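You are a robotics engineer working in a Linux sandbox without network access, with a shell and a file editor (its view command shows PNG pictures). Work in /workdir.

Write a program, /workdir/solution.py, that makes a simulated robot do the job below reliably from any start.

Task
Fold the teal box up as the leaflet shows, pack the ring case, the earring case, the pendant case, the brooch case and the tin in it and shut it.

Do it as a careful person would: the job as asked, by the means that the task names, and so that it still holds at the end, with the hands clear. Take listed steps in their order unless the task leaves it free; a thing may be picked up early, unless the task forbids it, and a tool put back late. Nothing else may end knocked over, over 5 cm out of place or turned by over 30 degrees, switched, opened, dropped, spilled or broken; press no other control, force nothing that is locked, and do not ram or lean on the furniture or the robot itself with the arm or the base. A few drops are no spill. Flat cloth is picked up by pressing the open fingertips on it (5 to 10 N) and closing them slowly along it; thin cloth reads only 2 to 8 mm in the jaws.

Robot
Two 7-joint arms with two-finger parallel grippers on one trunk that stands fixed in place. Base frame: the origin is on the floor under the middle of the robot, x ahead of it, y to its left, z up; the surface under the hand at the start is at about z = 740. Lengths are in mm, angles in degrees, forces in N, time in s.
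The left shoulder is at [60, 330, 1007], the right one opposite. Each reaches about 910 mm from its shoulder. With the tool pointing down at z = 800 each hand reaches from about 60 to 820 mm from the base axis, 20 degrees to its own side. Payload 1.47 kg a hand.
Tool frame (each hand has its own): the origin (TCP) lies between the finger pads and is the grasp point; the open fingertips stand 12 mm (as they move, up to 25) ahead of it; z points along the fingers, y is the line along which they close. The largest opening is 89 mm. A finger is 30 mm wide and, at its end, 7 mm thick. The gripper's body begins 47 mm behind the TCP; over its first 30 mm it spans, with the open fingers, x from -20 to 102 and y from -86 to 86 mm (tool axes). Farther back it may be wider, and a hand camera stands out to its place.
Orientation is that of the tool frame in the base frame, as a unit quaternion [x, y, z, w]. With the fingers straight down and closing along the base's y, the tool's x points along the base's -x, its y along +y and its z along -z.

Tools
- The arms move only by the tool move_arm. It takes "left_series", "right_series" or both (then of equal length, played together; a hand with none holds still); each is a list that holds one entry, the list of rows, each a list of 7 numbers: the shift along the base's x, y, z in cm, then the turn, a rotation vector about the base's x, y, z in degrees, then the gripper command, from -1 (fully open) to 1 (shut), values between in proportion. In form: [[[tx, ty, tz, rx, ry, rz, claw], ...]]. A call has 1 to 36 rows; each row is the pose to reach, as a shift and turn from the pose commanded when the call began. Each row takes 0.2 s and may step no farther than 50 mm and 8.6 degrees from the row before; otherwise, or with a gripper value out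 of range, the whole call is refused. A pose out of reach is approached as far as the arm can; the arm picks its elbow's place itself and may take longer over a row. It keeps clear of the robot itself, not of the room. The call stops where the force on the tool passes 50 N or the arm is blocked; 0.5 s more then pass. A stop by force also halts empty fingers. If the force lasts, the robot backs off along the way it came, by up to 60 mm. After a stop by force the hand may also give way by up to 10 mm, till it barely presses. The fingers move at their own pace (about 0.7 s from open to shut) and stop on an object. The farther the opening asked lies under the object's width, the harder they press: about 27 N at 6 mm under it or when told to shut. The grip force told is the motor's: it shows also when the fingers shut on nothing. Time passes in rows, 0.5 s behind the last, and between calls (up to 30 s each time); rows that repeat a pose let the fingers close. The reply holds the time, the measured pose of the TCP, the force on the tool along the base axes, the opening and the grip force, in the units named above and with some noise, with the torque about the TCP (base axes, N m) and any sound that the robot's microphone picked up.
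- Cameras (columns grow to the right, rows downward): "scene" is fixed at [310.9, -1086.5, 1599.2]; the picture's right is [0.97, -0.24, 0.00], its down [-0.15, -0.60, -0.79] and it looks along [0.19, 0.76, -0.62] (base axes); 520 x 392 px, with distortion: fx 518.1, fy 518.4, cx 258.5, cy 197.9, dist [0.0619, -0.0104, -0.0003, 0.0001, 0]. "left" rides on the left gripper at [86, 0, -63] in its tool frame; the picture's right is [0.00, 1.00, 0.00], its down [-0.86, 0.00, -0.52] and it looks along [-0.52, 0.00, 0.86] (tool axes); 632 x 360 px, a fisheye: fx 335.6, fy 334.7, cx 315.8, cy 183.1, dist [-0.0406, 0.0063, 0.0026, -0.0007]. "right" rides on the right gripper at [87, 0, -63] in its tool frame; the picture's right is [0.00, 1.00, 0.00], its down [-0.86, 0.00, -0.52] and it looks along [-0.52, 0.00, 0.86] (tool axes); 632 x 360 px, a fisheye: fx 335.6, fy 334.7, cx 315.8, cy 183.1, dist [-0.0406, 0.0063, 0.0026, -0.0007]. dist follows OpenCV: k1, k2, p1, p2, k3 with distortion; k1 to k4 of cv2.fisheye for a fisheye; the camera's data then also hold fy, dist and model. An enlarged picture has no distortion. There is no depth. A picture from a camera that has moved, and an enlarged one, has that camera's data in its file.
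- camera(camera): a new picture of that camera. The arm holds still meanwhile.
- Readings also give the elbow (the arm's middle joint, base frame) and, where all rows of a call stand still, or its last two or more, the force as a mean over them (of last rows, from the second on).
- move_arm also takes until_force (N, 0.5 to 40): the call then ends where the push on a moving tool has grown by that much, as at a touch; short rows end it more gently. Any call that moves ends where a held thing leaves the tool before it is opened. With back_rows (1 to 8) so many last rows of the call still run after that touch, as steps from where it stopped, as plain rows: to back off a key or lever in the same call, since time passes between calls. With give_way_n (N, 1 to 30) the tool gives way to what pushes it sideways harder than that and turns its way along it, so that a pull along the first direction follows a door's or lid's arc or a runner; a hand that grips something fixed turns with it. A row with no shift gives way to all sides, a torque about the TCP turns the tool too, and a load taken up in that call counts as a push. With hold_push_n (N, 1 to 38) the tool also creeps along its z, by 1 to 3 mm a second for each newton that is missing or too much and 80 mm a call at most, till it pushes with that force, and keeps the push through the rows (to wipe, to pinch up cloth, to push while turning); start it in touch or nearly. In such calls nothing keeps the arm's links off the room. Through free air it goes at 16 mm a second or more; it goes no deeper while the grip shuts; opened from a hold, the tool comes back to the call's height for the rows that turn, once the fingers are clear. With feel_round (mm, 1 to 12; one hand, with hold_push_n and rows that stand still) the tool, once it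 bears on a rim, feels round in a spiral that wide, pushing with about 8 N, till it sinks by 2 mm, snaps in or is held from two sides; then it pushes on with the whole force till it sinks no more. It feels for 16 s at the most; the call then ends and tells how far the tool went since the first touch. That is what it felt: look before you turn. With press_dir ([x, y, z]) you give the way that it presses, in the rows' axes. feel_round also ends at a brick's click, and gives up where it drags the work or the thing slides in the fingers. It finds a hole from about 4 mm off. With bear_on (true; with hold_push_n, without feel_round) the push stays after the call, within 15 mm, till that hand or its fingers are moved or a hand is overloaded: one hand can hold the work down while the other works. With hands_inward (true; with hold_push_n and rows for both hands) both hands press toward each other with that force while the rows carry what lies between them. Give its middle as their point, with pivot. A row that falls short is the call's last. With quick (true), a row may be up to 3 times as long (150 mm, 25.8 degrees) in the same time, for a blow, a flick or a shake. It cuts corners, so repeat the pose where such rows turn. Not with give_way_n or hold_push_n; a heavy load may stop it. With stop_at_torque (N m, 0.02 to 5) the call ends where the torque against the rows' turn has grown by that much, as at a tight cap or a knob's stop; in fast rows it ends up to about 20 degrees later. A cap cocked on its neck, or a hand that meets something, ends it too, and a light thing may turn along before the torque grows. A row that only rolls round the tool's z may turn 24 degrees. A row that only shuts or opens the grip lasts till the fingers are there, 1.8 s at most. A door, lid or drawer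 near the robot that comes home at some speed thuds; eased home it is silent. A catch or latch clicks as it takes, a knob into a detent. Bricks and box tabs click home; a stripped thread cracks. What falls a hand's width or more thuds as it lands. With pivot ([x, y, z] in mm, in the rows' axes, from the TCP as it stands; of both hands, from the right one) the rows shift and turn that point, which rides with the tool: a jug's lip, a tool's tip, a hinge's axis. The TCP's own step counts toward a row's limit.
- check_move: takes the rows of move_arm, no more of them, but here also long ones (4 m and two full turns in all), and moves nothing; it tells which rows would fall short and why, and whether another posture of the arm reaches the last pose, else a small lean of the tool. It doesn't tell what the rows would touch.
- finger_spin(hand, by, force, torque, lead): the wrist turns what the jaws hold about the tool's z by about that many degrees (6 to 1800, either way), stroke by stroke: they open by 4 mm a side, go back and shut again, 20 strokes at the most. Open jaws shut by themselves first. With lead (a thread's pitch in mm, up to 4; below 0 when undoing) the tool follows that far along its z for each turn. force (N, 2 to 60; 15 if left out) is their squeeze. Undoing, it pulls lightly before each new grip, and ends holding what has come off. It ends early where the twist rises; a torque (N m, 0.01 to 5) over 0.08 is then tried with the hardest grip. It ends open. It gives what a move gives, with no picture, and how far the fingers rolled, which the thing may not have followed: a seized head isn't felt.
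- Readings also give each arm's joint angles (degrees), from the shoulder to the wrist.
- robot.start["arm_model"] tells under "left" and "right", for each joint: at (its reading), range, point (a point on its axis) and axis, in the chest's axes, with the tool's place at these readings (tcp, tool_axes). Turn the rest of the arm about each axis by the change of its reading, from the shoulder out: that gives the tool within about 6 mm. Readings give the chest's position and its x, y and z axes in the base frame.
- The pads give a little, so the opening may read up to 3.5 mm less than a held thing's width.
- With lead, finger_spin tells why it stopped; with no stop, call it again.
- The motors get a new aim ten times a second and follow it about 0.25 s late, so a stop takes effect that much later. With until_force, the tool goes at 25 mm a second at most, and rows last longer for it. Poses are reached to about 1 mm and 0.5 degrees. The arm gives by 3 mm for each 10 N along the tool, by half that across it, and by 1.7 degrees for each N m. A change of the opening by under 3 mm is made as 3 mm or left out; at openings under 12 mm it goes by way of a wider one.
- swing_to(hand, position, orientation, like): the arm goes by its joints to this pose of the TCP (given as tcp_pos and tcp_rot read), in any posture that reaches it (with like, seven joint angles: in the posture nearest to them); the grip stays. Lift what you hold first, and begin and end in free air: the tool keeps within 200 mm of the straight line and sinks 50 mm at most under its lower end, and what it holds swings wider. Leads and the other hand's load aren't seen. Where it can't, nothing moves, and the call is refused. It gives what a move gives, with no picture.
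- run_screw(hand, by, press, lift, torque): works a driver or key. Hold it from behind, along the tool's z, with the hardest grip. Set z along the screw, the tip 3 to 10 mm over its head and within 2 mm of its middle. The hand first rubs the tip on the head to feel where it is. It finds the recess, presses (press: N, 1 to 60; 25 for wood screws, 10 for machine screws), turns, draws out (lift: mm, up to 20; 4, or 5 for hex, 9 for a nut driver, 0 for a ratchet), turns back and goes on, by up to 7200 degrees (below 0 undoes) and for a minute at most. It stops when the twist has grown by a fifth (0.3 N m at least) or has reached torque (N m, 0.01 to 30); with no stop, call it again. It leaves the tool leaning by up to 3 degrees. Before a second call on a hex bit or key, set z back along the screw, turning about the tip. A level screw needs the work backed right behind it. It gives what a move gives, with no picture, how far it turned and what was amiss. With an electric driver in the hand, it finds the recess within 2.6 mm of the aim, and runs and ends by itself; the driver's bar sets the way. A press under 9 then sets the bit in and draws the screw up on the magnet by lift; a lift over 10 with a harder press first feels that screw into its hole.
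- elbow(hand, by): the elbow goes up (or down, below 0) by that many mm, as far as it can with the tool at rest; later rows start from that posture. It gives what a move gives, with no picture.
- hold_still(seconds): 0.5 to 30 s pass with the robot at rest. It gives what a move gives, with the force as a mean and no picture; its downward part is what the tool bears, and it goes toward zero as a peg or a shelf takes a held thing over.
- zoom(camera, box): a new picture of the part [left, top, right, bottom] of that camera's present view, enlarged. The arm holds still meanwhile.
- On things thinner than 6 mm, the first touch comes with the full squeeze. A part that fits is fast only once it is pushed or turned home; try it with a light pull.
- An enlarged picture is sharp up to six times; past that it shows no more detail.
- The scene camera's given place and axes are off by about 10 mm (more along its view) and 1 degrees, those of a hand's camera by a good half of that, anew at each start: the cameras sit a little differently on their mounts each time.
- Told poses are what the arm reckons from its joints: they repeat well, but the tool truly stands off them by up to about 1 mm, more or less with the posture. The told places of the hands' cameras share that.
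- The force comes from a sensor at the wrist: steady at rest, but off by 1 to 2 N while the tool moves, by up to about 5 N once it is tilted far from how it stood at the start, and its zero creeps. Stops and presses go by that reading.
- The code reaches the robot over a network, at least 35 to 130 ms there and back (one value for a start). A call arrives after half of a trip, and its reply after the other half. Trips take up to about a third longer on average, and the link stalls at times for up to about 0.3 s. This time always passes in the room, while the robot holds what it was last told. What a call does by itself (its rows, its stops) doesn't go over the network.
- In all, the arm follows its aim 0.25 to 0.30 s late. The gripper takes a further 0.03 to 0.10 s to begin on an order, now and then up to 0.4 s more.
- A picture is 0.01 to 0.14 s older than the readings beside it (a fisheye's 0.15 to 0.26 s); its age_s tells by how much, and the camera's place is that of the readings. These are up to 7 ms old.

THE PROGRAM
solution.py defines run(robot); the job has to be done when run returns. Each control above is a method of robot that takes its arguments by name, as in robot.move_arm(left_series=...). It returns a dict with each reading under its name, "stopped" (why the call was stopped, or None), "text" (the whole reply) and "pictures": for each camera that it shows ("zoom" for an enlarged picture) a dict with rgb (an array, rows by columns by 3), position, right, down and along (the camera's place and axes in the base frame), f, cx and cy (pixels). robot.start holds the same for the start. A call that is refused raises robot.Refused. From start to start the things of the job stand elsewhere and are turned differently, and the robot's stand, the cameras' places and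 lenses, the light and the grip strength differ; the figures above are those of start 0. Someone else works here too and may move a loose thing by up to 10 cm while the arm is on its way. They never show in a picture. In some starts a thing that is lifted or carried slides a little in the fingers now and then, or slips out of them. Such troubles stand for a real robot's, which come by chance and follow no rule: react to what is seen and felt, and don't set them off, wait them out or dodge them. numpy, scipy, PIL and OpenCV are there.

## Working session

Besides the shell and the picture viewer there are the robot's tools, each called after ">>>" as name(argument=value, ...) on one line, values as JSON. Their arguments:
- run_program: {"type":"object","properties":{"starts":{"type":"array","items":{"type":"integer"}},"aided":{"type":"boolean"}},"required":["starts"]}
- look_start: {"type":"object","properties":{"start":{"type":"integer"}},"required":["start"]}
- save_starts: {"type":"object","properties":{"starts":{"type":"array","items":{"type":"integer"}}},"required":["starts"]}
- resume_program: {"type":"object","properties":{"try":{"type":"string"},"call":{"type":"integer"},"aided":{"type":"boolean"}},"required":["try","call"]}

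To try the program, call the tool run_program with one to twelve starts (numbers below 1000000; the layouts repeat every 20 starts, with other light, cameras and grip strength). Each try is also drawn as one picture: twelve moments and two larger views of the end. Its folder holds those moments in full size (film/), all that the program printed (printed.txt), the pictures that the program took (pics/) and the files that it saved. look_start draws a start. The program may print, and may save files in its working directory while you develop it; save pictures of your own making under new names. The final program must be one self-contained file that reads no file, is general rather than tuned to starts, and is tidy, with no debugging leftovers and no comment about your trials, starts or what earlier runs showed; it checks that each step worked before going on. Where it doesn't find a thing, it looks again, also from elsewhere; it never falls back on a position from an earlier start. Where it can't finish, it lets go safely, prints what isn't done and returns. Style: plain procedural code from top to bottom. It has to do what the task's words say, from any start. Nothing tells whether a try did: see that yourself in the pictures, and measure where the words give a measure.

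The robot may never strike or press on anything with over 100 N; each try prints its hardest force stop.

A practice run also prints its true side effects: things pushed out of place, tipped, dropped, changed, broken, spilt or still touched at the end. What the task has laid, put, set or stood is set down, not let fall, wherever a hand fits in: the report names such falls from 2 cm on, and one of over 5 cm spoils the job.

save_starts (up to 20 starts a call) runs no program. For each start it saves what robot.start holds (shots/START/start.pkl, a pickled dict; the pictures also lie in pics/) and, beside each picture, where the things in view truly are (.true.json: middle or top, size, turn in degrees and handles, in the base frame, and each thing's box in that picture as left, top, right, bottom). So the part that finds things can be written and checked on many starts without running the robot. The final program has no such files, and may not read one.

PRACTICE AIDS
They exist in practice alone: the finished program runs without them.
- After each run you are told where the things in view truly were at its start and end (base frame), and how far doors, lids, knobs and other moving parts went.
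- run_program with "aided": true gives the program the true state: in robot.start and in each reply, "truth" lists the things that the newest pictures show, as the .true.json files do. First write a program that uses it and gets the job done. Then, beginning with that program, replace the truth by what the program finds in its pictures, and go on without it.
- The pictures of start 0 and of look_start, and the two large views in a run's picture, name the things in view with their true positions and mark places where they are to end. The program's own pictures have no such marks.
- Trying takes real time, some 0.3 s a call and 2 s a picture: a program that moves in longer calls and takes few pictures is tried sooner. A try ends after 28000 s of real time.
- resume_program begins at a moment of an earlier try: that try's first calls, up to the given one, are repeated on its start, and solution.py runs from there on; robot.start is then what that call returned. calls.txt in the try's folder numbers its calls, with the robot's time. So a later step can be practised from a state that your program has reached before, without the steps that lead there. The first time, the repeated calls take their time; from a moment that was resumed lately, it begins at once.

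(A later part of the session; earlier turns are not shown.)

```bash
cd /workdir && cat src/c_vision.py; cat dev/B dev/hook.py dev/L
```

```text
# ---------------------------------------------------------------- seeing

TIP_FROM_CAMERA = vec(0, 18.2, 112)     # the end of the shut fingers, in a hand camera's axes

WOOD_HUE = 0.17 - 0.38j                 # a hue is log(red / green) + 1j * log(blue / green)
HUES = {"wood": 0, "teal": -0.75 + 0.35j, "ring case": 0.25 + 0.85j, "earring case": 0.55 + 0.38j,
        "pendant case": -0.28 + 0.68j, "brooch case": -0.15 + 0.33j, "tin": -0.42j}     # less the wood's
SIZES = {"ring case": (46, 46, 32), "earring case": (55, 42, 26), "pendant case": (70, 46, 26),
         "brooch case": (50, 50, 28), "tin": (47, 47, 24)}
TIN_LID = 8                             # below its yellow lid the tin mirrors the table


def colours(rgb):
    return cv2.GaussianBlur(rgb.astype(np.float32), (0, 0), 0.7).transpose(2, 0, 1)


def grow(mask, radius):
    return cv2.dilate(mask.astype(np.uint8), cv2.getStructuringElement(cv2.MORPH_ELLIPSE, (2 * radius + 1,) * 2)) > 0


def distance_to(mask):
    return cv2.distanceTransform((~mask).astype(np.uint8), cv2.DIST_L2, cv2.DIST_MASK_PRECISE)


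def read_picture(hand, picture):
    """Sort the pixels by colour. "edge" and "rim" are signed distances from the card's edge and from
    the bare ground's, in pictures of twice the size."""
    view = dict(picture, hand=hand, axes=np.column_stack([picture[key] for key in ("right", "down", "along")]))
    r, g, b = colours(cv2.resize(picture["rgb"], None, fx=2, fy=2, interpolation=cv2.INTER_CUBIC)).clip(0) + 3
    hue = np.log(r / g) + 1j * np.log(b / g)
    plain = (abs(hue - WOOD_HUE) < 0.2) & (g > 45)
    hue -= np.median(hue[plain].real) + 1j * np.median(hue[plain].imag) if plain.sum() > 5000 else WOOD_HUE
    kind = np.argmin([abs(hue - known) for known in HUES.values()], axis=0)
    masks = {name: kind == index for index, name in enumerate(HUES)}
    masks["wood"] &= (abs(hue) < 0.13) & (g > 35) & (g > 0.5 * cv2.dilate(g * masks["wood"], np.ones((41, 41))))
    teal = masks["teal"] = (hue.real < -0.4) & grow(~grow(~masks["teal"] | (hue.real > -0.6), 1), 5)
    to_ground = distance_to(grow(~grow(~masks["wood"], 1), 6) & ~teal)
    view["edge"] = np.where(teal, 0.5 - to_ground, distance_to(teal) - 0.5) / 2
    view["edge"][to_ground > distance_to(~teal) + 2] = np.nan
    ground = ~grow(~grow(masks["wood"] | teal, 2), 2)
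    blobs = cv2.connectedComponents(np.pad(np.uint8(~ground), 1, constant_values=1))[1]
    masks["brooch case"] &= (blobs != blobs[0, 0])[1:-1, 1:-1]
    view["rim"] = np.where(ground, distance_to(~ground) - 0.5, 0.5 - distance_to(ground)) / 2
    return {**view, **{name: mask[::2, ::2] for name, mask in masks.items()}}


def look(hand):
    return read_picture(hand, command("camera", camera=hand)["pictures"][hand])


def camera_pose(view, mount):
    """The camera's place and axes, put right by the shift and turn found for its mount."""
    return view["position"] + view["axes"] @ mount[:3], view["axes"] @ turn(mount[3:])


def project(view, points, mount=None):
    place, axes = camera_pose(view, S["mount"][view["hand"]] if mount is None else mount)
    x, y, z = np.moveaxis((points - place) @ axes, -1, 0)
    radius = np.hypot(x, y) + 1e-9
    angle = np.arctan2(radius, z)
    scale = angle * np.polyval([*view["dist"][::-1], 1], np.minimum(angle, 1.4) ** 2) / radius
    return np.stack([view["cx"] + view["f"] * x * scale, view["cy"] + view["fy"] * y * scale], axis=-1)


def sample(image, pixels, outside=0.0):
    return map_coordinates(image, np.moveaxis(pixels, -1, 0)[::-1], float, order=1, cval=outside)


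def panel_pixels(view, pose, angles, mount=None):
    """Each panel's rim in the picture, on the face that is turned to the camera."""
    faces = []
    for name, (R, shift_) in panel_frames(angles).items():
        points = to_base(RIMS[name] @ R.T + shift_, pose)
        normal = box_axes(pose[2]) @ R[:, 2]
        faces.append(points + normal * CARD / 2 * np.sign(normal @ (view["position"] - points[0])))
    return project(view, np.vstack(faces), mount)


def silhouette(view, pixels):
    mask = np.zeros(view["teal"].shape, np.uint8)
    for face in np.split(pixels, np.cumsum([len(points) for points in RIMS.values()])[:-1]):
        cv2.fillPoly(mask, [np.round(face * 8).astype(np.int32)], 1, shift=3)
    return mask > 0


def fingertip_pixel(views):
    """Where the shut fingers end in the pictures of one hand: they are what stays dark in all of them."""
    bright = np.max([colours(view["rgb"]).mean(axis=0) for view in views], axis=0)[160:300, 250:380]
    dark = bright < np.median(bright[-10:, 50:80]) + 35
    top = np.flatnonzero(dark.sum(axis=1) < 18).max(initial=0) + 1
    return vec(250 + np.nonzero(dark[top + 4:top + 14])[1].mean(), 159.5 + top)


def fit_box(views, slack, tips=(), scales=(12, 6, 3, 2, 1, 1)):
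    """Lay the model's outline on the card's edges in the pictures.

    Refines the box's pose and the folds named in slack (name: degrees that it may be off); with tips
    (for each hand a view and its fingertip's pixel) also the cameras' mounts.
    Returns the share of the visible outline that lies on an edge.
    """
    start = np.r_[S["box"], [S["angles"][name] for name in slack], S["mount"]["left"], S["mount"]["right"]]
    spread = np.r_[20, 20, 5, list(slack.values()), [5, 5, 5, 0.6, 0.6, 0.6] * len(tips)]

    def unpack(x):
        return x[:3], {**S["angles"], **dict(zip(slack, x[3:]))}, {"left": x[-12:-6], "right": x[-6:]}

    def outline(x):
        pose, angles, mounts = unpack(x)
        return [panel_pixels(view, pose, angles, mounts[view["hand"]]) for view in views]

    def misses(x, outer):
        mounts = unpack(x)[2]
        return np.concatenate(
            [project(view, view["position"] + view["axes"] @ TIP_FROM_CAMERA, mounts[view["hand"]]) - pixel
             for view, pixel in tips] +
            [sample(view["edge"], 2 * pixels[chosen] + 0.5, np.nan)
             for view, pixels, chosen in zip(views, outline(x), outer)])

    x = start.copy()
    steps = np.eye(len(x))[:len(spread)] * np.clip(spread / 8, 0.1, 0.5)[:, None]
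    steps[2] /= 3
    for scale in scales:
        outer = [sample(grow(~grow(silhouette(view, pixels), 2), 3), pixels) > 0.2
                 for view, pixels in zip(views, outline(x))]
        miss = misses(x, outer)
        slopes = np.column_stack([(misses(x + step, outer) - misses(x - step, outer)) / (2 * step.sum())
                                  for step in steps])
        seen = np.isfinite(miss + slopes.sum(axis=1))
        miss, slopes = miss[seen], slopes[seen]
        weights = 0.5 / (1 + (miss / scale) ** 2) ** 2
        weights[:2 * len(tips)] = 10
        x[:len(spread)] -= np.linalg.solve(slopes.T * weights @ slopes + np.diag(spread ** -2.0),
                                           slopes.T * weights @ miss + (x - start)[:len(spread)] / spread ** 2)
    S["box"], S["angles"], S["mount"] = unpack(x)
    return np.sum(abs(miss) < 2) / max(len(miss), 30)


def search_box(views, reach, turns):
    """Coarse search round the present pose for the one that puts most card on teal and least on wood."""
    points = np.vstack([(0.85 * RIMS[name][::5] + 0.15 * RIMS[name].mean(axis=0)) @ R.T + shift_
                        for name, (R, shift_) in panel_frames(S["angles"]).items()])
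    span = np.arange(-reach, reach + 1, 12.0)
    shifts = vec(*[(x, y, 0) for x in span for y in span])
    best = (-np.inf,)
    for yaw in S["box"][2] + turns:
        placed = to_base(points, (*S["box"][:2], yaw)) + shifts[:, None]
        score = sum(sample(view["teal"] - 2.0 * view["wood"], project(view, placed)).sum(axis=1) for view in views)
        best = max(best, (score.max(), *(S["box"][:2] + shifts[score.argmax(), :2]), yaw))
    S["box"] = vec(*best[1:])


def table_map(views, key, height=0.0):
    """In how many of the views each cell of the table shows this kind of pixel."""
    return sum(sample(view[key], project(view, CELLS + UP * height)) > 0.5 for view in views)


def find_blank(views):
    """Find the flat blank, and with it how the hand cameras sit on their mounts."""
    count, blobs, sizes, _ = cv2.connectedComponentsWithStats((table_map(views, "teal") > 0).astype(np.uint8))
    if count < 2:
        return False
    blank = CELLS[blobs == 1 + sizes[1:, cv2.CC_STAT_AREA].argmax()]
    S["mirror"], S["box"] = 1, vec(*blank.mean(axis=0)[:2], 0)
    search_box(views, 84, np.arange(0, 360, 8))
    if abs(wrap(S["box"][2])) > 90:
        S["mirror"] = -1
    S["box"][2] = wrap(2 * S["box"][2]) / 2
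    fit_box(views, {}, scales=(20, 12, 8))
    own = [[view for view in views if view["hand"] == hand] for hand in SIDE]
    return fit_box(views, {}, [(group[0], fingertip_pixel(group)) for group in own]) > 0.7


def item_outline(name, size):
    """Points round a thing's foot and the outward normals there, as complex numbers."""
    if name == "tin":
        normals = np.exp(2j * np.pi * np.arange(24) / 24)
        return normals * size[0] / 2, normals
    normals = np.repeat([1, 1j, -1, -1j], 6)
    points = normals * (1 + 1j * np.tile(np.linspace(-0.75, 0.75, 6), 4))
    return (points.real * size[0] + 1j * points.imag * size[1]) / 2, normals


def item_match(views, name, size, poses, floor, blur):
    """For each pose (x, y, yaw), in how many views' worth the thing's outline lies on the ground's rim."""
    points, normals = item_outline(name, size)
    spin = np.exp(1j * np.radians(poses[:, 2:]))
    points, normals = points * spin + poses[:, :1] + 1j * poses[:, 1:2], normals * spin
    total = 0
    for view in views:
        facing = ((complex(*view["position"][:2]) - points) / normals).real > 0
        heights = floor + np.where(facing, size[2] - TIN_LID if name == "tin" else 0, size[2])
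        pixels = project(view, np.stack([points.real, points.imag, heights], axis=-1))
        total += np.mean(1 / (1 + (sample(view["rim"], 2 * pixels + 0.5, 99) / blur) ** 4), axis=1)
    return total


def find_item(views, name, where, floor=TABLE):
    """Look for a thing on the cells marked in where. Returns how well it fits and its pose."""
    size = SIZES[name]
    coloured = cv2.blur(np.float32(table_map(views, name, floor - TABLE + size[2]) * where), (7, 7))
    best = 0, None
    for _ in range(4):
        seed = CELLS[np.unravel_index(coloured.argmax(), coloured.shape)]
        if coloured.max() < 0.4:
            break
        coloured[np.linalg.norm(CELLS - seed, axis=-1) < 45] = 0
        pose = vec(*seed[:2], 0)
        for step, spin, turns, blur in ((6, 15, 6, 5), (2, 4, 4, 3), (0.6, 1.2, 4, 2)):
            poses = pose + np.mgrid[-4:5, -4:5, -turns:turns + 1].reshape(3, -1).T * (step, step, spin)
            match = item_match(views, name, size, poses, floor, blur)
            pose = poses[match.argmax()]
        if match.max() > best[0]:
            best = match.max(), pose
    return best


def footprint(pose=None, names=PANELS):
    """The cells of the table that these panels of the box cover."""
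    mask, frames = np.zeros(CELLS.shape[:2], np.uint8), panel_frames(S["angles"])
    for name in names:
        R, shift_ = frames[name]
        cv2.fillPoly(mask, [cell_of(to_base(RIMS[name] @ R.T + shift_, pose))[:, ::-1].round().astype(np.int32)], 1)
    return mask > 0


def cell_of(points):
    return (points[..., :2] - CELLS[0, 0, :2]) / CELL


def map_table(views):
    """Note where the table begins, and which of its cells hold something other than the box."""
    wood, box = table_map(views, "wood") > 0, grow(footprint(), 2)
    _, blobs, sizes, _ = cv2.connectedComponentsWithStats(np.uint8(~grow(~wood & ~box, 3)))
    top = blobs == 1 + sizes[1:, cv2.CC_STAT_AREA].argmax()
    columns = np.flatnonzero(top.any(axis=0) & (abs(CELLS[0, :, 1]) < 450))
    slope, offset = siegelslopes(top.argmax(axis=0)[columns] - 3, columns)
    rows, columns = np.indices(top.shape)
    S["table"] = rows > slope * columns + offset
    S["taken"] = ~wood & ~box & (rows > slope * columns + offset + 2)


def item_cells(name, margin=0):
    """The cells of the table under a thing that has been found."""
    x, y, yaw = S["items"][name]
    offset = ((CELLS[..., 0] - x) + 1j * (CELLS[..., 1] - y)) / complex(*cs(yaw))
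    return (abs(offset.real) < SIZES[name][0] / 2 + margin) & (abs(offset.imag) < SIZES[name][1] / 2 + margin)


def find_items(views, names):
    """Find these things on the table, the black one last, since shadows on the others look like it."""
    where = S["table"].copy()
    for name in sorted(names, key=lambda name: name == "brooch case"):
        score, pose = find_item(views, name, where)
        if score > 1.2:
            S["items"][name] = pose
            where &= ~item_cells(name, 25)
            S["taken"] |= item_cells(name)


def locate():
    """Look at the box with both hands' cameras, and bring its pose and folds up to date."""
    views = [look(hand) for hand in SIDE]
    slack = {name: 4 for name, angle in S["angles"].items() if angle != 0}
    fit_box(views, slack)
    return views
#!/bin/bash
# dev/B [run call 'python body of resumed()']
cd /workdir; cat src/*.py dev/hook.py > solution.py
[ -n "$TRUST" ] && echo "TRUST=True" >> solution.py
if [ -n "$1" ]; then python3 - "$@" <<'P' >> solution.py
import sys,glob,zlib,base64
d=sorted(glob.glob(f'/workdir/runs/{sys.argv[1]}*'))[0]
print(f"import zlib,base64\nRESUME=zlib.decompress(base64.b64decode({base64.b64encode(zlib.compress(open(f'{d}/state{sys.argv[2]}.pkl','rb').read()))!r}))\nRESUME_N={sys.argv[2]}\ndef resumed():\n    front,back=S['front'],S['back']")
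for l in sys.argv[3].split('\n'): print('    '+l)
P
fi
python3 dev/undef.py


# ======== dev harness
import pickle as _pk, copy as _cp, traceback as _tb, os as _os
np.set_printoptions(suppress=True,linewidth=200,precision=1)
def log(*a):
    with open('log.txt','a') as f: f.write(' '.join(f'{x:.1f}' if isinstance(x,float) else str(x) for x in a)+'\n')
_command=command; _N=[0]; _T={}; TRUST=False
def command(name,**kw):
    aim=dict(S['aim']); r=_command(name,**kw); _N[0]+=1
    rec=dict(n=_N[0],name=name,kw=kw,aim=aim,reply=r,state=_cp.deepcopy({k:v for k,v in S.items() if k in('box','angles','mount','mirror','front','back','items','zero')}))
    if name not in('camera','zoom'): rec['reply']={k:v for k,v in r.items() if k!='pictures'}
    else: _T.update({t['name']:t for t in r.get('truth') or []})
    with open('rec.pkl','ab') as f: _pk.dump(rec,f)
    if r.get('stopped') or 'heard' in r['text'] or 'out of reach' in r['text']: log('   call',_N[0],'t',r['time'],(r.get('stopped') or '')[:60],[l[:150] for l in r['text'].split('\n') if 'heard' in l or 'out of reach' in l])
    return r
def tname(n,mirror):
    n=n.replace('far','left' if mirror>0 else 'right').replace('near','right' if mirror>0 else 'left').replace('wing','lid wing')
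    return 'teal box '+('lid flap' if n=='flap' else n)
def true_state(T,mirror):
    ang={n:T[tname(n,mirror)]['now'] for n in list(PANELS)[1:] if tname(n,mirror) in T}
    b=T.get('teal box')
    if not b: return None,ang
    A=[(0,0)];Bp=[b['centre'][:2]]
    for n,p in {'front wall':(0,81.5),'back wall':(0,-81.5),'far side':(101.5,0),'near side':(-101.5,0),'lid':(0,-139.6),'flap':(0,-292.7)}.items():
        t=T.get(tname(n,mirror))
        if t and (n not in('lid','flap') or abs(ang.get('back wall',9))+abs(ang.get('lid',9))<4): A.append((p[0],p[1]*mirror));Bp.append(t['pivot'][:2])
    if len(A)<3: return vec(*b['centre'][:2],wrap(2*b['yaw'])/2),ang
    A=np.array(A)@[1,1j];Bp=np.array(Bp)@[1,1j]; r=np.sum((Bp-Bp.mean())*np.conj(A-A.mean())); r/=abs(r); o=Bp.mean()-r*A.mean()
    return vec(o.real,o.imag,np.degrees(np.angle(r))),ang
def _ab(n): return ''.join(w[0] for w in n.split())+('w' if n=='near wing' or n=='far wing' else '')
def peek(tag='',cams=('scene',)):
    if not AIDED: return
    _T.clear()
    for c in cams: command('camera',camera=c)
    p,a=true_state(_T,S['mirror'])
    log('      T',tag,' '.join(f'{_ab(n)}={v:.0f}' for n,v in a.items() if abs(v)>.9),(to_box(vec(*p[:2],TABLE))[:2],round(p[2]-S['box'][2],1),_T['teal box']['tilt']) if p is not None else '')
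_locate=locate
def locate(*a,**k):
    _T.clear(); old=dict(S['angles']); v=_locate(*a,**k)
    if AIDED:
        p,ang=true_state(_T,S['mirror'])
        log('  LOC',_N[0],S['box'],'err',S['box']-p if p is not None else None,' '.join(f"{_ab(n)}={t:.0f}/{S['angles'][n]:.0f}" for n,t in ang.items() if abs(t)>.9 or S['angles'][n]))
        if not TRUST:
            if p is not None: S['box']=p
            S['angles']={**old,**{n:(t if abs(t)>3 else 0.0) for n,t in ang.items()}}
    return v
def mark(tag):
    log('MARK',tag,'call',_N[0],'t',S['reply']['time'],*[np.round(S['reply'][h+'_joint angles']).astype(int).tolist() for h in SIDE])
    with open(f'state{_N[0]}.pkl','wb') as f: _pk.dump({k:v for k,v in S.items() if k not in('robot','reply')},f)
def _marked(f):
    def g(*a,**k):
        mark(f.__name__+' '+' '.join(x for x in a if isinstance(x,str))); return f(*a,**k)
    return g
for _n in 'fold_sides fold_ears fold_front lock_front finish_front slide_box fold_side fold_ear tuck_ear pinch_flap pull_up raise_back fold_wing fold_flap pack shut fold_lid'.split():
    if _n in globals(): globals()[_n]=_marked(globals()[_n])
_run=run
def run(robot):
    global AIDED
    AIDED='truth' in robot.start
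    try:
        if 'RESUME' in globals():
            S.update(_pk.loads(RESUME)); S.update(robot=robot,reply=robot.start if 'left_tcp_pos' in robot.start else None); _N[0]=RESUME_N
            if S['reply'] is None: command('hold_still',seconds=.5)
            resumed()
        else: _run(robot)
    except Exception: log(_tb.format_exc()[-700:])
    mark('end')
#!/bin/bash
# dev/L run[_startN] [cols]
for d in $(ls -d /workdir/runs/${1} /workdir/runs/${1}_start* 2>/dev/null); do echo "=== $(basename $d)"; cut -c1-${2:-200} $d/log.txt; done
```

```bash
cd /workdir && dev/L 048_start1 200 | tail -70; cat dev/lib7.py dev/e26.py
```

```text
=== 048_start1
MARK lock_front  call 281 t 463.8 [18, 16, -6, 134, 4, 29, 1] [40, 32, 8, 115, 12, 18, 136]
press [41.  77.9 29.3] 14.4 [ 0.2 -2.5  2.4] [-0.1, 0.06, -0.03]
      T  fw=90 wt=50 iw=121 fs=88 ffe=90 fbe=77 ns=88 nfe=90 nbe=77 (array([1.4, 2.4]), np.float64(-0.2), 0)
press [41.4 78.2 26.9] 14.4 [ 0.2 -2.5  2.3] [-0.1, -0.02, -0.02]
      T  fw=90 wt=51 iw=121 fs=88 ffe=90 fbe=77 ns=88 nfe=90 nbe=77 (array([1.3, 2.6]), np.float64(-0.4), 0)
press [41.7 79.7 23.9] 14.4 [ 0.2 -2.9  2.3] [-0.11, -0.02, -0.01]
      T  fw=90 wt=53 iw=121 fs=88 ffe=90 fbe=77 ns=88 nfe=90 nbe=77 (array([1.3, 2.8]), np.float64(-0.4), 0)
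press [42.1 80.  22.2] 14.4 [ 0.  -2.6  1.8] [-0.12, 0.02, -0.04]
      T  fw=90 wt=54 iw=121 fs=88 ffe=90 fbe=77 ns=88 nfe=90 nbe=77 (array([1.3, 3. ]), np.float64(-0.4), 0)
press [42.1 80.5 21.2] 14.4 [-0.5 -3.5  5.5] [-0.02, 0.09, 0.06]
      T  fw=90 wt=55 iw=121 fs=88 ffe=90 fbe=77 ns=88 nfe=90 nbe=77 (array([1.5, 3. ]), np.float64(-0.5), 0)
press [42.1 80.6 20.6] 14.4 [-2.2 -3.9 11.2] [0.01, 0.36, 0.06]
      T  fw=90 wt=56 iw=120 fs=88 ffe=90 fbe=77 ns=88 nfe=90 nbe=77 (array([1.6, 3.2]), np.float64(-0.2), 0)
press [41.8 80.7 20.1] 14.1 [-0.8 -3.6 14.8] [0.08, 0.55, 0.1]
      T  fw=90 wt=57 iw=119 fs=88 ffe=90 fbe=77 ns=88 nfe=90 nbe=77 (array([1.6, 3.2]), np.float64(-0.2), 0)
press [41.9 80.8 19.4] 14.1 [-2.  -3.6 19.3] [0.11, 0.67, 0.11]
      T  fw=90 wt=62 iw=114 fs=88 ffe=90 fbe=77 ns=88 nfe=90 nbe=77 (array([1.6, 3.2]), np.float64(-0.2), 0)
press [42.  80.7 18.8] 14.1 [ 0.3 -3.4 20.8] [0.12, 0.88, 0.08]
      T  fw=90 wt=70 iw=107 fs=88 ffe=90 fbe=77 ns=88 nfe=90 nbe=77 (array([1.6, 3.2]), np.float64(-0.2), 0)
press [41.9 80.8 18.4] 14.1 [-1.2 -3.1 26.2] [0.12, 1.06, 0.07]
      T  fw=90 wt=70 iw=107 fs=88 ffe=90 fbe=77 ns=88 nfe=90 nbe=77 (array([1.6, 3.2]), np.float64(-0.2), 0)
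press [41.8 80.8 18.2] 14.1 [-1.4 -3.9 32.4] [0.18, 1.34, 0.1]
      T  fw=90 wt=70 iw=107 fs=88 ffe=90 fbe=77 ns=88 nfe=90 nbe=77 (array([1.6, 3.4]), np.float64(-0.2), 0)
press [41.6 80.7 17.8] 14.1 [-1.1 -4.6 36.7] [0.26, 1.5, 0.16]
      T  fw=90 wt=70 iw=107 fs=88 ffe=90 fbe=77 ns=88 nfe=90 nbe=77 (array([1.6, 3.4]), np.float64(-0.2), 0)
      T  fw=90 wt=60 iw=114 fs=88 ffe=90 fbe=77 ns=88 nfe=90 nbe=77 (array([1.6, 3.6]), np.float64(-0.4), 0)
Traceback (most recent call last):
  File "solution.py", line 1084, in run
    resumed()
    ~~~~~~~^^
  File "solution.py", line 1094, in resumed
    lock_front()
    ~~~~~~~~~~^^
  File "solution.py", line 1072, in g
    mark(f.__name__+' '+' '.join(x for x in a if isinstance(x,str))); return f(*a,**k)
                                                                             ~^^^^^^^^
  File "solution.py", line 834, in lock_front
    raise Failed("the inner wall's tabs did not click into the floor")
<run_path>.Failed: the inner wall's tabs did not click into the floor

MARK end call 308 t 484.8 [12, 15, 0, 132, 0, 32, 3] [40, 32, 9, 115, 12, 18, 136]
def fold2(h,hinge,out,L,R,half,amax):
    to(h,at(hinge+out*(L+half+5)+Z*100,R),at(hinge+out*(L+half+5)+Z*60,R))
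    seat(h,hinge,out,L+half-7,R,5); lift(h,out,L,20,60,3,2.5)
    r=L-9
    def P(a):
        c,s=cs(a); return hinge+out*((L if a<90 else r)*c+1.5*s+half)+Z*(L*s-9 if a<90 else r*s-1.5*c)
    to(h,*[at(P(a),R) for a in np.arange(68,amax,7.5)],at(P(amax),R),STILL); rep(h,'over'); A2()
    to(h,*[at(P(b),R) for b in np.arange(amax-9,60,-9)],at(P(60)+out*30+Z*8,R),at(P(60)+out*30+Z*60,R),step=15); A2('rest')
def find(name):
    for c in ('scene','left','right'):
        shot(c); T=truth()
        if name in T: return T[name]
def pack(name,h,width,u,v,along_v,camsign):
    t=find(name); c=np.array(t['centre'],float); H_=t['size'][2]; a=np.radians(t['yaw'])
    ax=[np.array([np.cos(a+k*np.pi/2),np.sin(a+k*np.pi/2),0]) for k in range(4) if abs(t['size'][k%2]-width)<2]
    y=max(ax,key=lambda y:np.cross(y,-Z)@[0,SG[h],0]+.5*np.cross(y,-Z)@[1,0,0]); R=frame(-Z,np.cross(y,-Z))
    g=width+16; zt=H_-18
    P=lambda z,g:(np.array([c[0],c[1],740+z+reach(g)]),R,claw_of(g))
    swing(h,P(130,g)[0],R,0); to(h,P(130,g),STILL); S['cmd'][h]=meas(h); to(h,P(H_+15,g),STILL); zero(h)
    to(h,P(zt,g),until_force=6,step=10); rep(h,'down')
    to(h,(None,None,claw_of(width-8),5)); rep(h,'grip')
    to(h,(S['cmd'][h][0]+Z*110,None,None),STILL); S['r']=S['robot'].hold_still(seconds=1); rep(h,'weight')
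    R2=tool((0,0,-1),(camsign,0,0) if along_v else (0,camsign,0)); tz=lambda z:B(u,v,z+reach(g))
    swing(h,tz(zt+120),R2,0); to(h,(tz(zt+75),R2,None),STILL); zero(h)
    to(h,(tz(zt+8),R2,None),until_force=6,step=10); rep(h,'in'); to(h,(tz(zt),R2,None),until_force=4,step=3); rep(h,'set')
    to(h,(None,None,claw_of(width+5),4)); to(h,(tz(150),None,None),STILL); S['cmd'][h]=meas(h)
    t=find(name); print(name,loc(t['centre']).round(1),t['yaw'],t['tilt'])
def run(robot):
    init(robot); setbox(); resync(); h=BH
    R=tool((0,-1.2,-1),(1,0,0))
    swing(FH,B(0,150,190),R,0); swing(BH,B(0,-330,190),Rt(0),0)
    to(FH,at((0,110,130),R),at((0,105,32),R),STILL); zero(FH); to(FH,at((0,88.5,32),R),STILL); rep(FH,'brace'); A2()
    R=Rt(-4); out=np.array([0,-1.,0]); hinge=np.array([0,-81.5,1.5]); L=212.7
    to(h,at(hinge+out*(L+50)+Z*100,R),at(hinge+out*(L+50)+Z*14,R)); seat(h,hinge,out,L+10,R,4); A2('seat'); rep(FH)
    c=loc(S['cmd'][h][0]+25*R[:,2])
    for b,dr in ((8,0),(18,0),(30,-2),(45,-6)):
        to(h,at(c-L*dirn(0)+(L+dr)*dirn(b)+dirn(b+90)*b/90*5,R),STILL,step=20); F=Fl(h); print(f'  b={b} N={F@dirn(b):.1f} Q={-F@dirn(b+90):.1f}'); A2()
    P=lambda c,r,a,t:at(c+r*dirn(a)+1.5*dirn(a-90)-15*loc(-Rt(t)[:,0],1),Rt(t))
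    HL=np.array([0,-81.5,59.6])
    for w in (P(HB,195,60,15),P(HB,187,78,30),P(HL,128,90,35),P(HL,125,105,35),P(HL,110,120,30),P(HL,85,135,20),P(HL,62,148,8),P(HL,55,155,0)):
        to(h,w,STILL,step=20); rep(h); A2()
    snap('a',B(0,0,60),60)
    RF=tool((0,-1.2,-1),(1,0,0)); Q=lambda v,z:at((0,v+4.5,z-5.4),RF)
    to(FH,Q(115,40),Q(115,130),Q(96,130),STILL); zero(FH); A2('F off')
    for v,z in ((77,108),(69,100),(60,95)):
        to(FH,Q(v,z),STILL,step=10); rep(FH); A2()
    snap('b',B(0,0,60),60)
    for a,v,z in ((159,61,86),(162,62,81),(165,64,78)):
        move(right=[P(HL,55,a,0),STILL],left=[Q(v,z),STILL]); rep(h); rep(FH); A2()
    to(FH,Q(90,95),Q(90,120),STILL); A2('F away'); snap('c',B(0,0,60),60)
    for a in (170,175,179):
        to(h,P(HL,55,a,0),STILL); rep(h); A2()
    RF=tool((0,-.6,-1),(1,0,0)); to(FH,at((0,62,100),RF),STILL); zero(FH); down(FH,(0,62,66),RF,f=8); A2()
    to(BH,(meas(BH)[0]+D(0,0,10),None,None),(meas(BH)[0]+D(0,-100,100),None,None),STILL); A2('B off')
    for i in range(6):
        F=Fl(FH); nudge(FH,(.6*F[0],.6*F[1],-2.5)); rep(FH,f'{i}'); A2()
        if Fl(FH)[2]>15: break
    unlean(FH); A2('up'); S['r']=robot.hold_still(seconds=20); A2('20 s'); snap('d',B(0,0,30),60)
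```

```bash
cd /workdir && ls runs/020_start0 runs/021_start0; cat runs/020_start0/printed.txt | cut -c1-220 | tail -50; echo ------; cat runs/021_start0/printed.txt | cut -c1-220 | tail -50
```

```text
runs/020_start0:
calls.txt
film
film.png
log.txt
pics
printed.txt
solution.py

runs/021_start0:
a.pkl
a.png
calls.txt
film
film.png
l.pkl
l.png
log.txt
pics
printed.txt
solution.py
------
```

```bash
cd /workdir && dev/L 044_start1 170 | tail -62; for r in 045 046 047; do dev/L ${r}_start1 140 | head -50; done
```

```text
MARK fold_side right near call 144 t 227.9 [16, 14, -4, 137, 35, 31, 60] [11, 8, 34, 118, -6, 56, 126]
  carry 38 11.0 3.9 [-149.3  -38.    35.1]
  carry 60 7.2 3.5 [-141.6  -33.9   37.1]
  over 147 139.4 [-5.1 -1.7  4.6]
  over 150 142.0 [-5.2 -2.9  5.9]
  over 153 143.8 [-5.9 -4.3  7.7]
  over 156 146.3 [-6.5 -4.4  9. ]
  LOC 176 [448.8 153.1  -9.5] err [ 2.  -0.3 -0.2] fs=75/75 ffe=-10/-10 ns=83/79 nfe=-8/0 nbe=-8/0
MARK fold_ears  call 176 t 281.0 [16, 14, -4, 137, 35, 31, 60] [35, 7, 9, 117, -1, 56, 123]
MARK fold_ear right far back call 176 t 281.0 [16, 14, -4, 137, 35, 31, 60] [35, 7, 9, 117, -1, 56, 123]
  ear [-0.6 -0.2  0.2]
  LOC 183 [447.7 152.6  -9.3] err [ 1.5 -0.8 -0.1] fs=79/79 ffe=-10/-11 fbe=77/78 ns=83/80 nfe=-8/-8
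MARK fold_ear right near back call 183 t 302.3 [16, 14, -4, 137, 35, 31, 60] [35, 8, 8, 116, -1, 56, 121]
  ear [ 0.2 -0.5  0.2]
  LOC 190 [447.8 153.5  -9.4] err [ 1.8  0.1 -0.1] fs=79/79 ffe=-10/-11 fbe=77/77 ns=78/76 nfe=-8/-8 nbe=77/78
  LOC 195 [445.7 152.1  -9.2] err [ 0.3 -1.3 -0.1] fs=79/79 ffe=-10/-11 fbe=77/77 ns=78/76 nbe=77/77
  LOC 205 [448.9 157.4  -9.3] err [ 0.  -1.4 -0. ] fs=79/79 fbe=77/77 ns=78/75 nbe=77/77
MARK fold_ear left far front call 205 t 345.6 [12, -8, -8, 134, -1, 53, 64] [39, 31, 9, 115, 12, 19, 135]
  ear [-0.4  0.4  0.1]
  LOC 212 [449.3 159.4  -9.2] err [ 0.2 -1.3 -0. ] fs=80/80 ffe=77/78 fbe=77/77 ns=78/75 nbe=77/77
MARK fold_ear left near front call 212 t 366.9 [8, -7, -4, 134, -1, 53, 63] [39, 32, 10, 115, 12, 19, 135]
  ear [0.4 0.4 0.2]
  LOC 219 [449.4 160.   -9.2] err [ 0.4 -1.5 -0. ] fs=80/80 ffe=77/78 fbe=77/77 ns=78/76 nfe=77/78 nbe=77/77
MARK fold_front  call 219 t 388.3 [11, -7, -8, 134, -1, 53, 63] [39, 32, 10, 115, 12, 19, 135]
  carry 38 14.5 4.1 [ 40.2 197.4  36.2]
  carry 60 17.4 7.2 [ 39.7 190.4  41.6]
front up [-0.1  0.3  2.7]
      T  fw=88 wt=16 iw=44 fs=78 ffe=89 fbe=77 ns=76 nfe=89 nbe=77 (array([ 0.2, -0.4]), np.float64(-0.4), 0)
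roll 40 80 [40.2 67.  82.5] 58.2 [-0.  -0.5  4.4]
      T  fw=90 wt=15 iw=56 fs=78 ffe=92 fbe=77 ns=77 nfe=92 nbe=77 (array([ 0.2, -0.4]), np.float64(-0.4), 0)
roll 39 68 [40.2 66.4 70.4] 58.2 [-0.8 -0.7  4.5]
      T  fw=89 wt=13 iw=74 fs=78 ffe=89 fbe=77 ns=77 nfe=89 nbe=77 (array([ 0.4, -0.4]), np.float64(-0.4), 0)
roll 40 57 [40.3 65.4 62.5] 59.2 [-3.5 -3.  10.7]
      T  fw=89 wt=10 iw=86 fs=78 ffe=89 fbe=77 ns=78 nfe=89 nbe=77 (array([ 0.4, -0.2]), np.float64(-0.3), 0)
roll 43 49 [40.4 64.5 57. ] 54.7 [-6.1 -4.6 15.4]
      T  fw=90 wt=9 iw=93 fs=79 ffe=90 fbe=77 ns=79 nfe=90 nbe=77 (array([ 0.4, -0.2]), np.float64(-0.3), 0)
roll 46 41 [40.4 61.3 51.4] 46.4 [-7.4 -6.1 20.6]
      T  fw=90 wt=11 iw=99 fs=80 ffe=90 fbe=77 ns=80 nfe=90 nbe=77 (array([ 0.6, -0.2]), np.float64(-0.3), 0)
roll 51 34 [40.9 62.  47.4] 41.6 [-8.9 -6.9 25. ]
      T  fw=90 wt=12 iw=105 fs=81 ffe=90 fbe=77 ns=81 nfe=90 nbe=77 (array([ 0.8, -0.1]), np.float64(-0.4), 0)
roll 57 28 [41.5 63.9 41. ] 38.1 [-9.4 -8.3 25.6]
      T  fw=90 wt=16 iw=110 fs=83 ffe=90 fbe=77 ns=83 nfe=90 nbe=77 (array([ 0.8, -0.1]), np.float64(-0.4), 0)
roll 64 22 [41.6 65.6 35.2] 34.6 [-8.4 -9.7 26. ]
      T  fw=90 wt=23 iw=113 fs=84 ffe=90 fbe=77 ns=84 nfe=90 nbe=77 (array([ 0.8, -0.1]), np.float64(-0.4), 0)
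roll 70 15 [41.6 69.6 27.5] 27.2 [-9.3 -9.8 27.2]
      T  fw=89 wt=37 iw=114 fs=86 ffe=90 fbe=77 ns=86 nfe=90 nbe=77 (array([ 0.8, -0.1]), np.float64(-0.4), 0)
roll 73 8 [42.5 74.9 20. ] 15.4 [-9.9 -4.9 28.5]
      T  fw=90 wt=53 iw=119 fs=87 ffe=90 fbe=77 ns=87 nfe=90 nbe=77 (array([0.9, 0.1]), np.float64(-0.7), 0)
   call 266 t 452.3 stopped in row 2 (left hand): the held thing left the tool;  []
sink [35.6 76.4  8.4] 9.6 [ 0.3  1.5 -1.1]
      T  fw=90 wt=57 iw=123 fs=88 ffe=90 fbe=77 ns=88 nfe=90 nbe=77 (array([ 0.4, -1.6]), np.float64(-0.4), 0)
sink [36.6 76.6  8.1] 13.4 [-1.3  1.5  2.5]
      T  fw=90 wt=55 iw=120 fs=88 ffe=90 fbe=77 ns=88 nfe=90 nbe=77 (array([1. , 0.9]), np.float64(-0.4), 0)
sink [36.7 76.7  8. ] 13.4 [-0.6  1.8  4. ]
      T  fw=90 wt=55 iw=120 fs=88 ffe=90 fbe=77 ns=88 nfe=90 nbe=77 (array([1. , 0.9]), np.float64(-0.4), 0)
sink [36.7 77.1  6.7] 13.1 [0.4 1.3 4.5]
      T  fw=90 wt=55 iw=120 fs=88 ffe=90 fbe=77 ns=88 nfe=90 nbe=77 (array([1. , 0.9]), np.float64(-0.4), 0)
sink [36.8 77.   5.5] 12.8 [0.  1.  5.5]
      T  fw=90 wt=55 iw=120 fs=88 ffe=90 fbe=77 ns=88 nfe=90 nbe=77 (array([1. , 0.9]), np.float64(-0.4), 0)
sink [36.8 77.   3.6] 13.1 [-1.6  2.   7.2]
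      T  fw=90 wt=56 iw=120 fs=88 ffe=90 fbe=77 ns=88 nfe=90 nbe=77 (array([1. , 0.9]), np.float64(-0.4), 0)
MARK end call 277 t 459.1 [18, 16, -5, 134, 4, 29, 1] [39, 32, 9, 115, 12, 19, 135]
=== 045_start1
MARK finish_front  call 277 t 459.1 [18, 16, -5, 134, 4, 29, 1] [39, 32, 9, 115, 12, 19, 135]
MARK lock_front  call 277 t 459.1 [18, 16, -5, 134, 4, 29, 1] [39, 32, 9, 115, 12, 19, 135]
astride [36.9 77.9  2.4] 11.2 [-1.7 -3.2  9.7]
      T  fw=90 wt=58 iw=120 fs=88 ffe=90 fbe=77 nfe=90 nbe=77 (array([1., 1.]), np.float64(-0.4), 0)
   call 283 t 467.9  ['right hand out of reach, approached as far as the arm can: row 3 (row 3: the arm would meet the other arm; short by 1
ution.py", line 823, in lock_front
    travel(back, at((-62, 77, HOVER), attitude))
    ~~~~~~^^^^^^^^^^^^^^^^^^^^^^^^^^^^^^^^^^^^^^
  File "solution.py", line 562, in travel
    move(hand, (vec(*p0[:2], top), R0, None), (vec(*(p0 + p1)[:2] / 2, top), halfway, gap),
    ~~~~^^^^^^^^^^^^^^^^^^^^^^^^^^^^^^^^^^^^^^^^^^^^^^^^^^^^^^^^^^^^^^^^^^^^^^^^^^^^^^^^^^^
         (vec(*p1[:2], top), R1, gap), waypoint, step=35)
         ^^^^^^^^^^^^^^^^^^^^^^^^^^^^^^^^^^^^^^^^^^^^^^^^
  File "solution.py", line 149, in move
    return move_hands({hand: waypoints}, **options)
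  File "solution.py", line 140, in move_hands
    raise Failed("a pose was out of reach")
<run_path>.Failed: a pose was out of reach

MARK end call 283 t 467.9 [17, 17, -5, 134, 5, 29, -1] [49, 21, 3, 106, -2, 37, 152]
=== 046_start1
MARK finish_front  call 277 t 459.1 [18, 16, -5, 134, 4, 29, 1] [39, 32, 9, 115, 12, 19, 135]
MARK lock_front  call 277 t 459.1 [18, 16, -5, 134, 4, 29, 1] [39, 32, 9, 115, 12, 19, 135]
astride [36.9 77.9  2.4] 11.2 [-1.7 -3.2  9.7]
      T  fw=90 wt=58 iw=120 fs=88 ffe=90 fbe=77 ns=88 nfe=90 nbe=77 (array([1. , 0.9]), np.float64(-0.4), 0)
   call 284 t 470.3  ['right hand out of reach, approached as far as the arm can: row 4 (row 4: the arm would meet the other arm; short by 2
ution.py", line 824, in lock_front
    travel(back, at((-70, 77, HOVER), attitude))
    ~~~~~~^^^^^^^^^^^^^^^^^^^^^^^^^^^^^^^^^^^^^^
  File "solution.py", line 562, in travel
    move(hand, (vec(*p0[:2], top), R0, None), (vec(*(p0 + p1)[:2] / 2, top), halfway, gap),
    ~~~~^^^^^^^^^^^^^^^^^^^^^^^^^^^^^^^^^^^^^^^^^^^^^^^^^^^^^^^^^^^^^^^^^^^^^^^^^^^^^^^^^^^
         (vec(*p1[:2], top), R1, gap), waypoint, step=35)
         ^^^^^^^^^^^^^^^^^^^^^^^^^^^^^^^^^^^^^^^^^^^^^^^^
  File "solution.py", line 149, in move
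    return move_hands({hand: waypoints}, **options)
  File "solution.py", line 140, in move_hands
    raise Failed("a pose was out of reach")
<run_path>.Failed: a pose was out of reach

MARK end call 284 t 470.3 [17, 17, -5, 134, 5, 29, -1] [88, 31, -26, 96, -10, 50, 172]
=== 047_start1
MARK finish_front  call 277 t 459.1 [18, 16, -5, 134, 4, 29, 1] [39, 32, 9, 115, 12, 19, 135]
MARK lock_front  call 277 t 459.1 [18, 16, -5, 134, 4, 29, 1] [39, 32, 9, 115, 12, 19, 135]
press [40.3 78.1 27. ] 13.1 [-1.  -2.1 -3.3] [0.23, 0.25, -0.13]
      T  fw=90 wt=56 iw=120 bw=5 fs=88 ffe=90 fbe=77 ns=88 nfe=90 nbe=77 (array([2.9, 2.8]), np.float64(-0.2), 5)
press [39.6 79.5 24.9] 12.8 [-1.1 -2.4 -2.5] [0.16, 0.28, -0.15]
      T  fw=90 wt=56 iw=120 bw=4 fs=88 ffe=90 fbe=77 ns=88 nfe=90 nbe=77 (array([2.4, 3.4]), np.float64(-0.1), 4)
press [39.  80.8 22.5] 12.2 [-1.  -2.3 -1.7] [0.07, 0.23, -0.13]
      T  fw=90 wt=56 iw=120 bw=4 fs=88 ffe=90 fbe=77 ns=88 nfe=90 nbe=77 (array([2.1, 4.3]), np.float64(0.4), 4)
press [38.2 82.  20. ] 11.5 [ 0.2 -0.8 -0.8] [0.0, 0.24, -0.09]
      T  fw=90 wt=57 iw=120 bw=3 fs=88 ffe=90 fbe=77 ns=88 nfe=90 nbe=77 (array([1.3, 5. ]), np.float64(0.7), 3)
   call 288 t 470.5 stopped in row 3 (left hand): the held thing left the tool;  []
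press [38.5 85.4 16.4] 9.6 [ 0.  -1.5 -2.1] [0.13, -0.02, -0.03]
      T  fw=90 wt=59 iw=120 bw=1 fs=88 ffe=90 fbe=77 ns=88 nfe=90 nbe=77 (array([2., 7.]), np.float64(0.8), 1)
press [38.3 85.8 13.8] 9.3 [ 0.4 -0.3  0.1] [-0.07, 0.05, 0.06]
      T  fw=90 wt=60 iw=120 fs=88 ffe=90 fbe=77 ns=88 nfe=90 nbe=77 (array([1.6, 7.5]), np.float64(0.9), 1)
press [38.3 87.8 12. ] 9.3 [0.4 0.  1.3] [-0.22, 0.24, -0.04]
      T  fw=90 wt=60 iw=119 fs=88 ffe=90 fbe=77 ns=88 nfe=90 nbe=77 (array([1.4, 9.5]), np.float64(0.5), 0)
press [39.5 90.1 11.8] 9.3 [-0.3 -0.8  6.8] [-0.21, -0.55, 0.07]
      T  fw=90 wt=60 iw=119 fs=88 ffe=90 fbe=77 ns=88 nfe=90 nbe=77 (array([ 2., 12.]), np.float64(0.1), 0)
press [39.8 91.  11.6] 9.3 [-0.1 -2.  12.1] [0.14, 1.52, 0.14]
      T  fw=90 wt=61 iw=119 fs=88 ffe=90 fbe=77 ns=88 nfe=90 nbe=77 (array([ 2.3, 13.1]), np.float64(0.3), 0)
press [40.  91.7 11.6] 9.3 [-1.2 -3.  17.9] [-0.11, 0.0, 0.1]
      T  fw=90 wt=61 iw=118 fs=88 ffe=90 fbe=77 ns=88 nfe=90 nbe=77 (array([ 2.4, 13.7]), np.float64(0.4), 0)
press [40.2 92.1 11.3] 9.3 [-1.4 -2.5 22.2] [-0.02, 0.57, 0.08]
      T  fw=90 wt=62 iw=118 fs=88 ffe=90 fbe=77 ns=88 nfe=90 nbe=77 (array([ 2.6, 13.7]), np.float64(0.4), 0)
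press [40.3 92.1 11.3] 9.3 [-1.8 -3.4 26.2] [-0.01, 0.22, 0.16]
      T  fw=90 wt=63 iw=117 fs=88 ffe=90 fbe=77 ns=88 nfe=90 nbe=77 (array([ 2.6, 13.7]), np.float64(0.4), 0)
press [40.3 92.2 11.1] 9.3 [-1.3 -5.2 31.2] [0.22, 1.4, 0.3]
      T  fw=90 wt=64 iw=116 fs=88 ffe=90 fbe=77 ns=88 nfe=90 nbe=77 (array([ 2.5, 13.9]), np.float64(0.2), 0)
press [40.3 92.3 10.8] 9.3 [-0.2 -3.1 34.6] [0.2, 1.53, 0.21]
      T  fw=90 wt=66 iw=114 fs=88 ffe=90 fbe=77 ns=88 nfe=90 nbe=77 (array([ 2.5, 14.1]), np.float64(0.3), 0)
press [40.3 92.3 10.6] 9.3 [-2.9 -3.9 39.6] [0.2, 1.63, 0.23]
      T  fw=90 wt=69 iw=111 fs=88 ffe=90 fbe=77 ns=88 nfe=90 nbe=77 (array([ 2.5, 14.1]), np.float64(0.3), 0)
      T  fw=90 wt=69 iw=111 fs=88 ffe=90 fbe=77 ns=88 nfe=90 nbe=77 (array([ 1.9, 14.2]), np.float64(-0.4), 3)
~~~~^^
  File "solution.py", line 1069, in g
    mark(f.__name__+' '+' '.join(x for x in a if isinstance(x,str))); return f(*a,**k)
                                                                             ~^^^^^^^^
  File "solution.py", line 978, in finish_front
    lock_front()
    ~~~~~~~~~~^^
  File "solution.py", line 1069, in g
    mark(f.__name__+' '+' '.join(x for x in a if isinstance(x,str))); return f(*a,**k)
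                                                                             ~^^^^^^^^
  File "solution.py", line 831, in lock_front
    raise Failed("the inner wall's tabs did not click into the floor")
<run_path>.Failed: the inner wall's tabs did not click into the floor

MARK end call 311 t 486.3 [8, 15, 2, 134, -1, 31, 2] [39, 31, 9, 115, 12, 19, 135]
```

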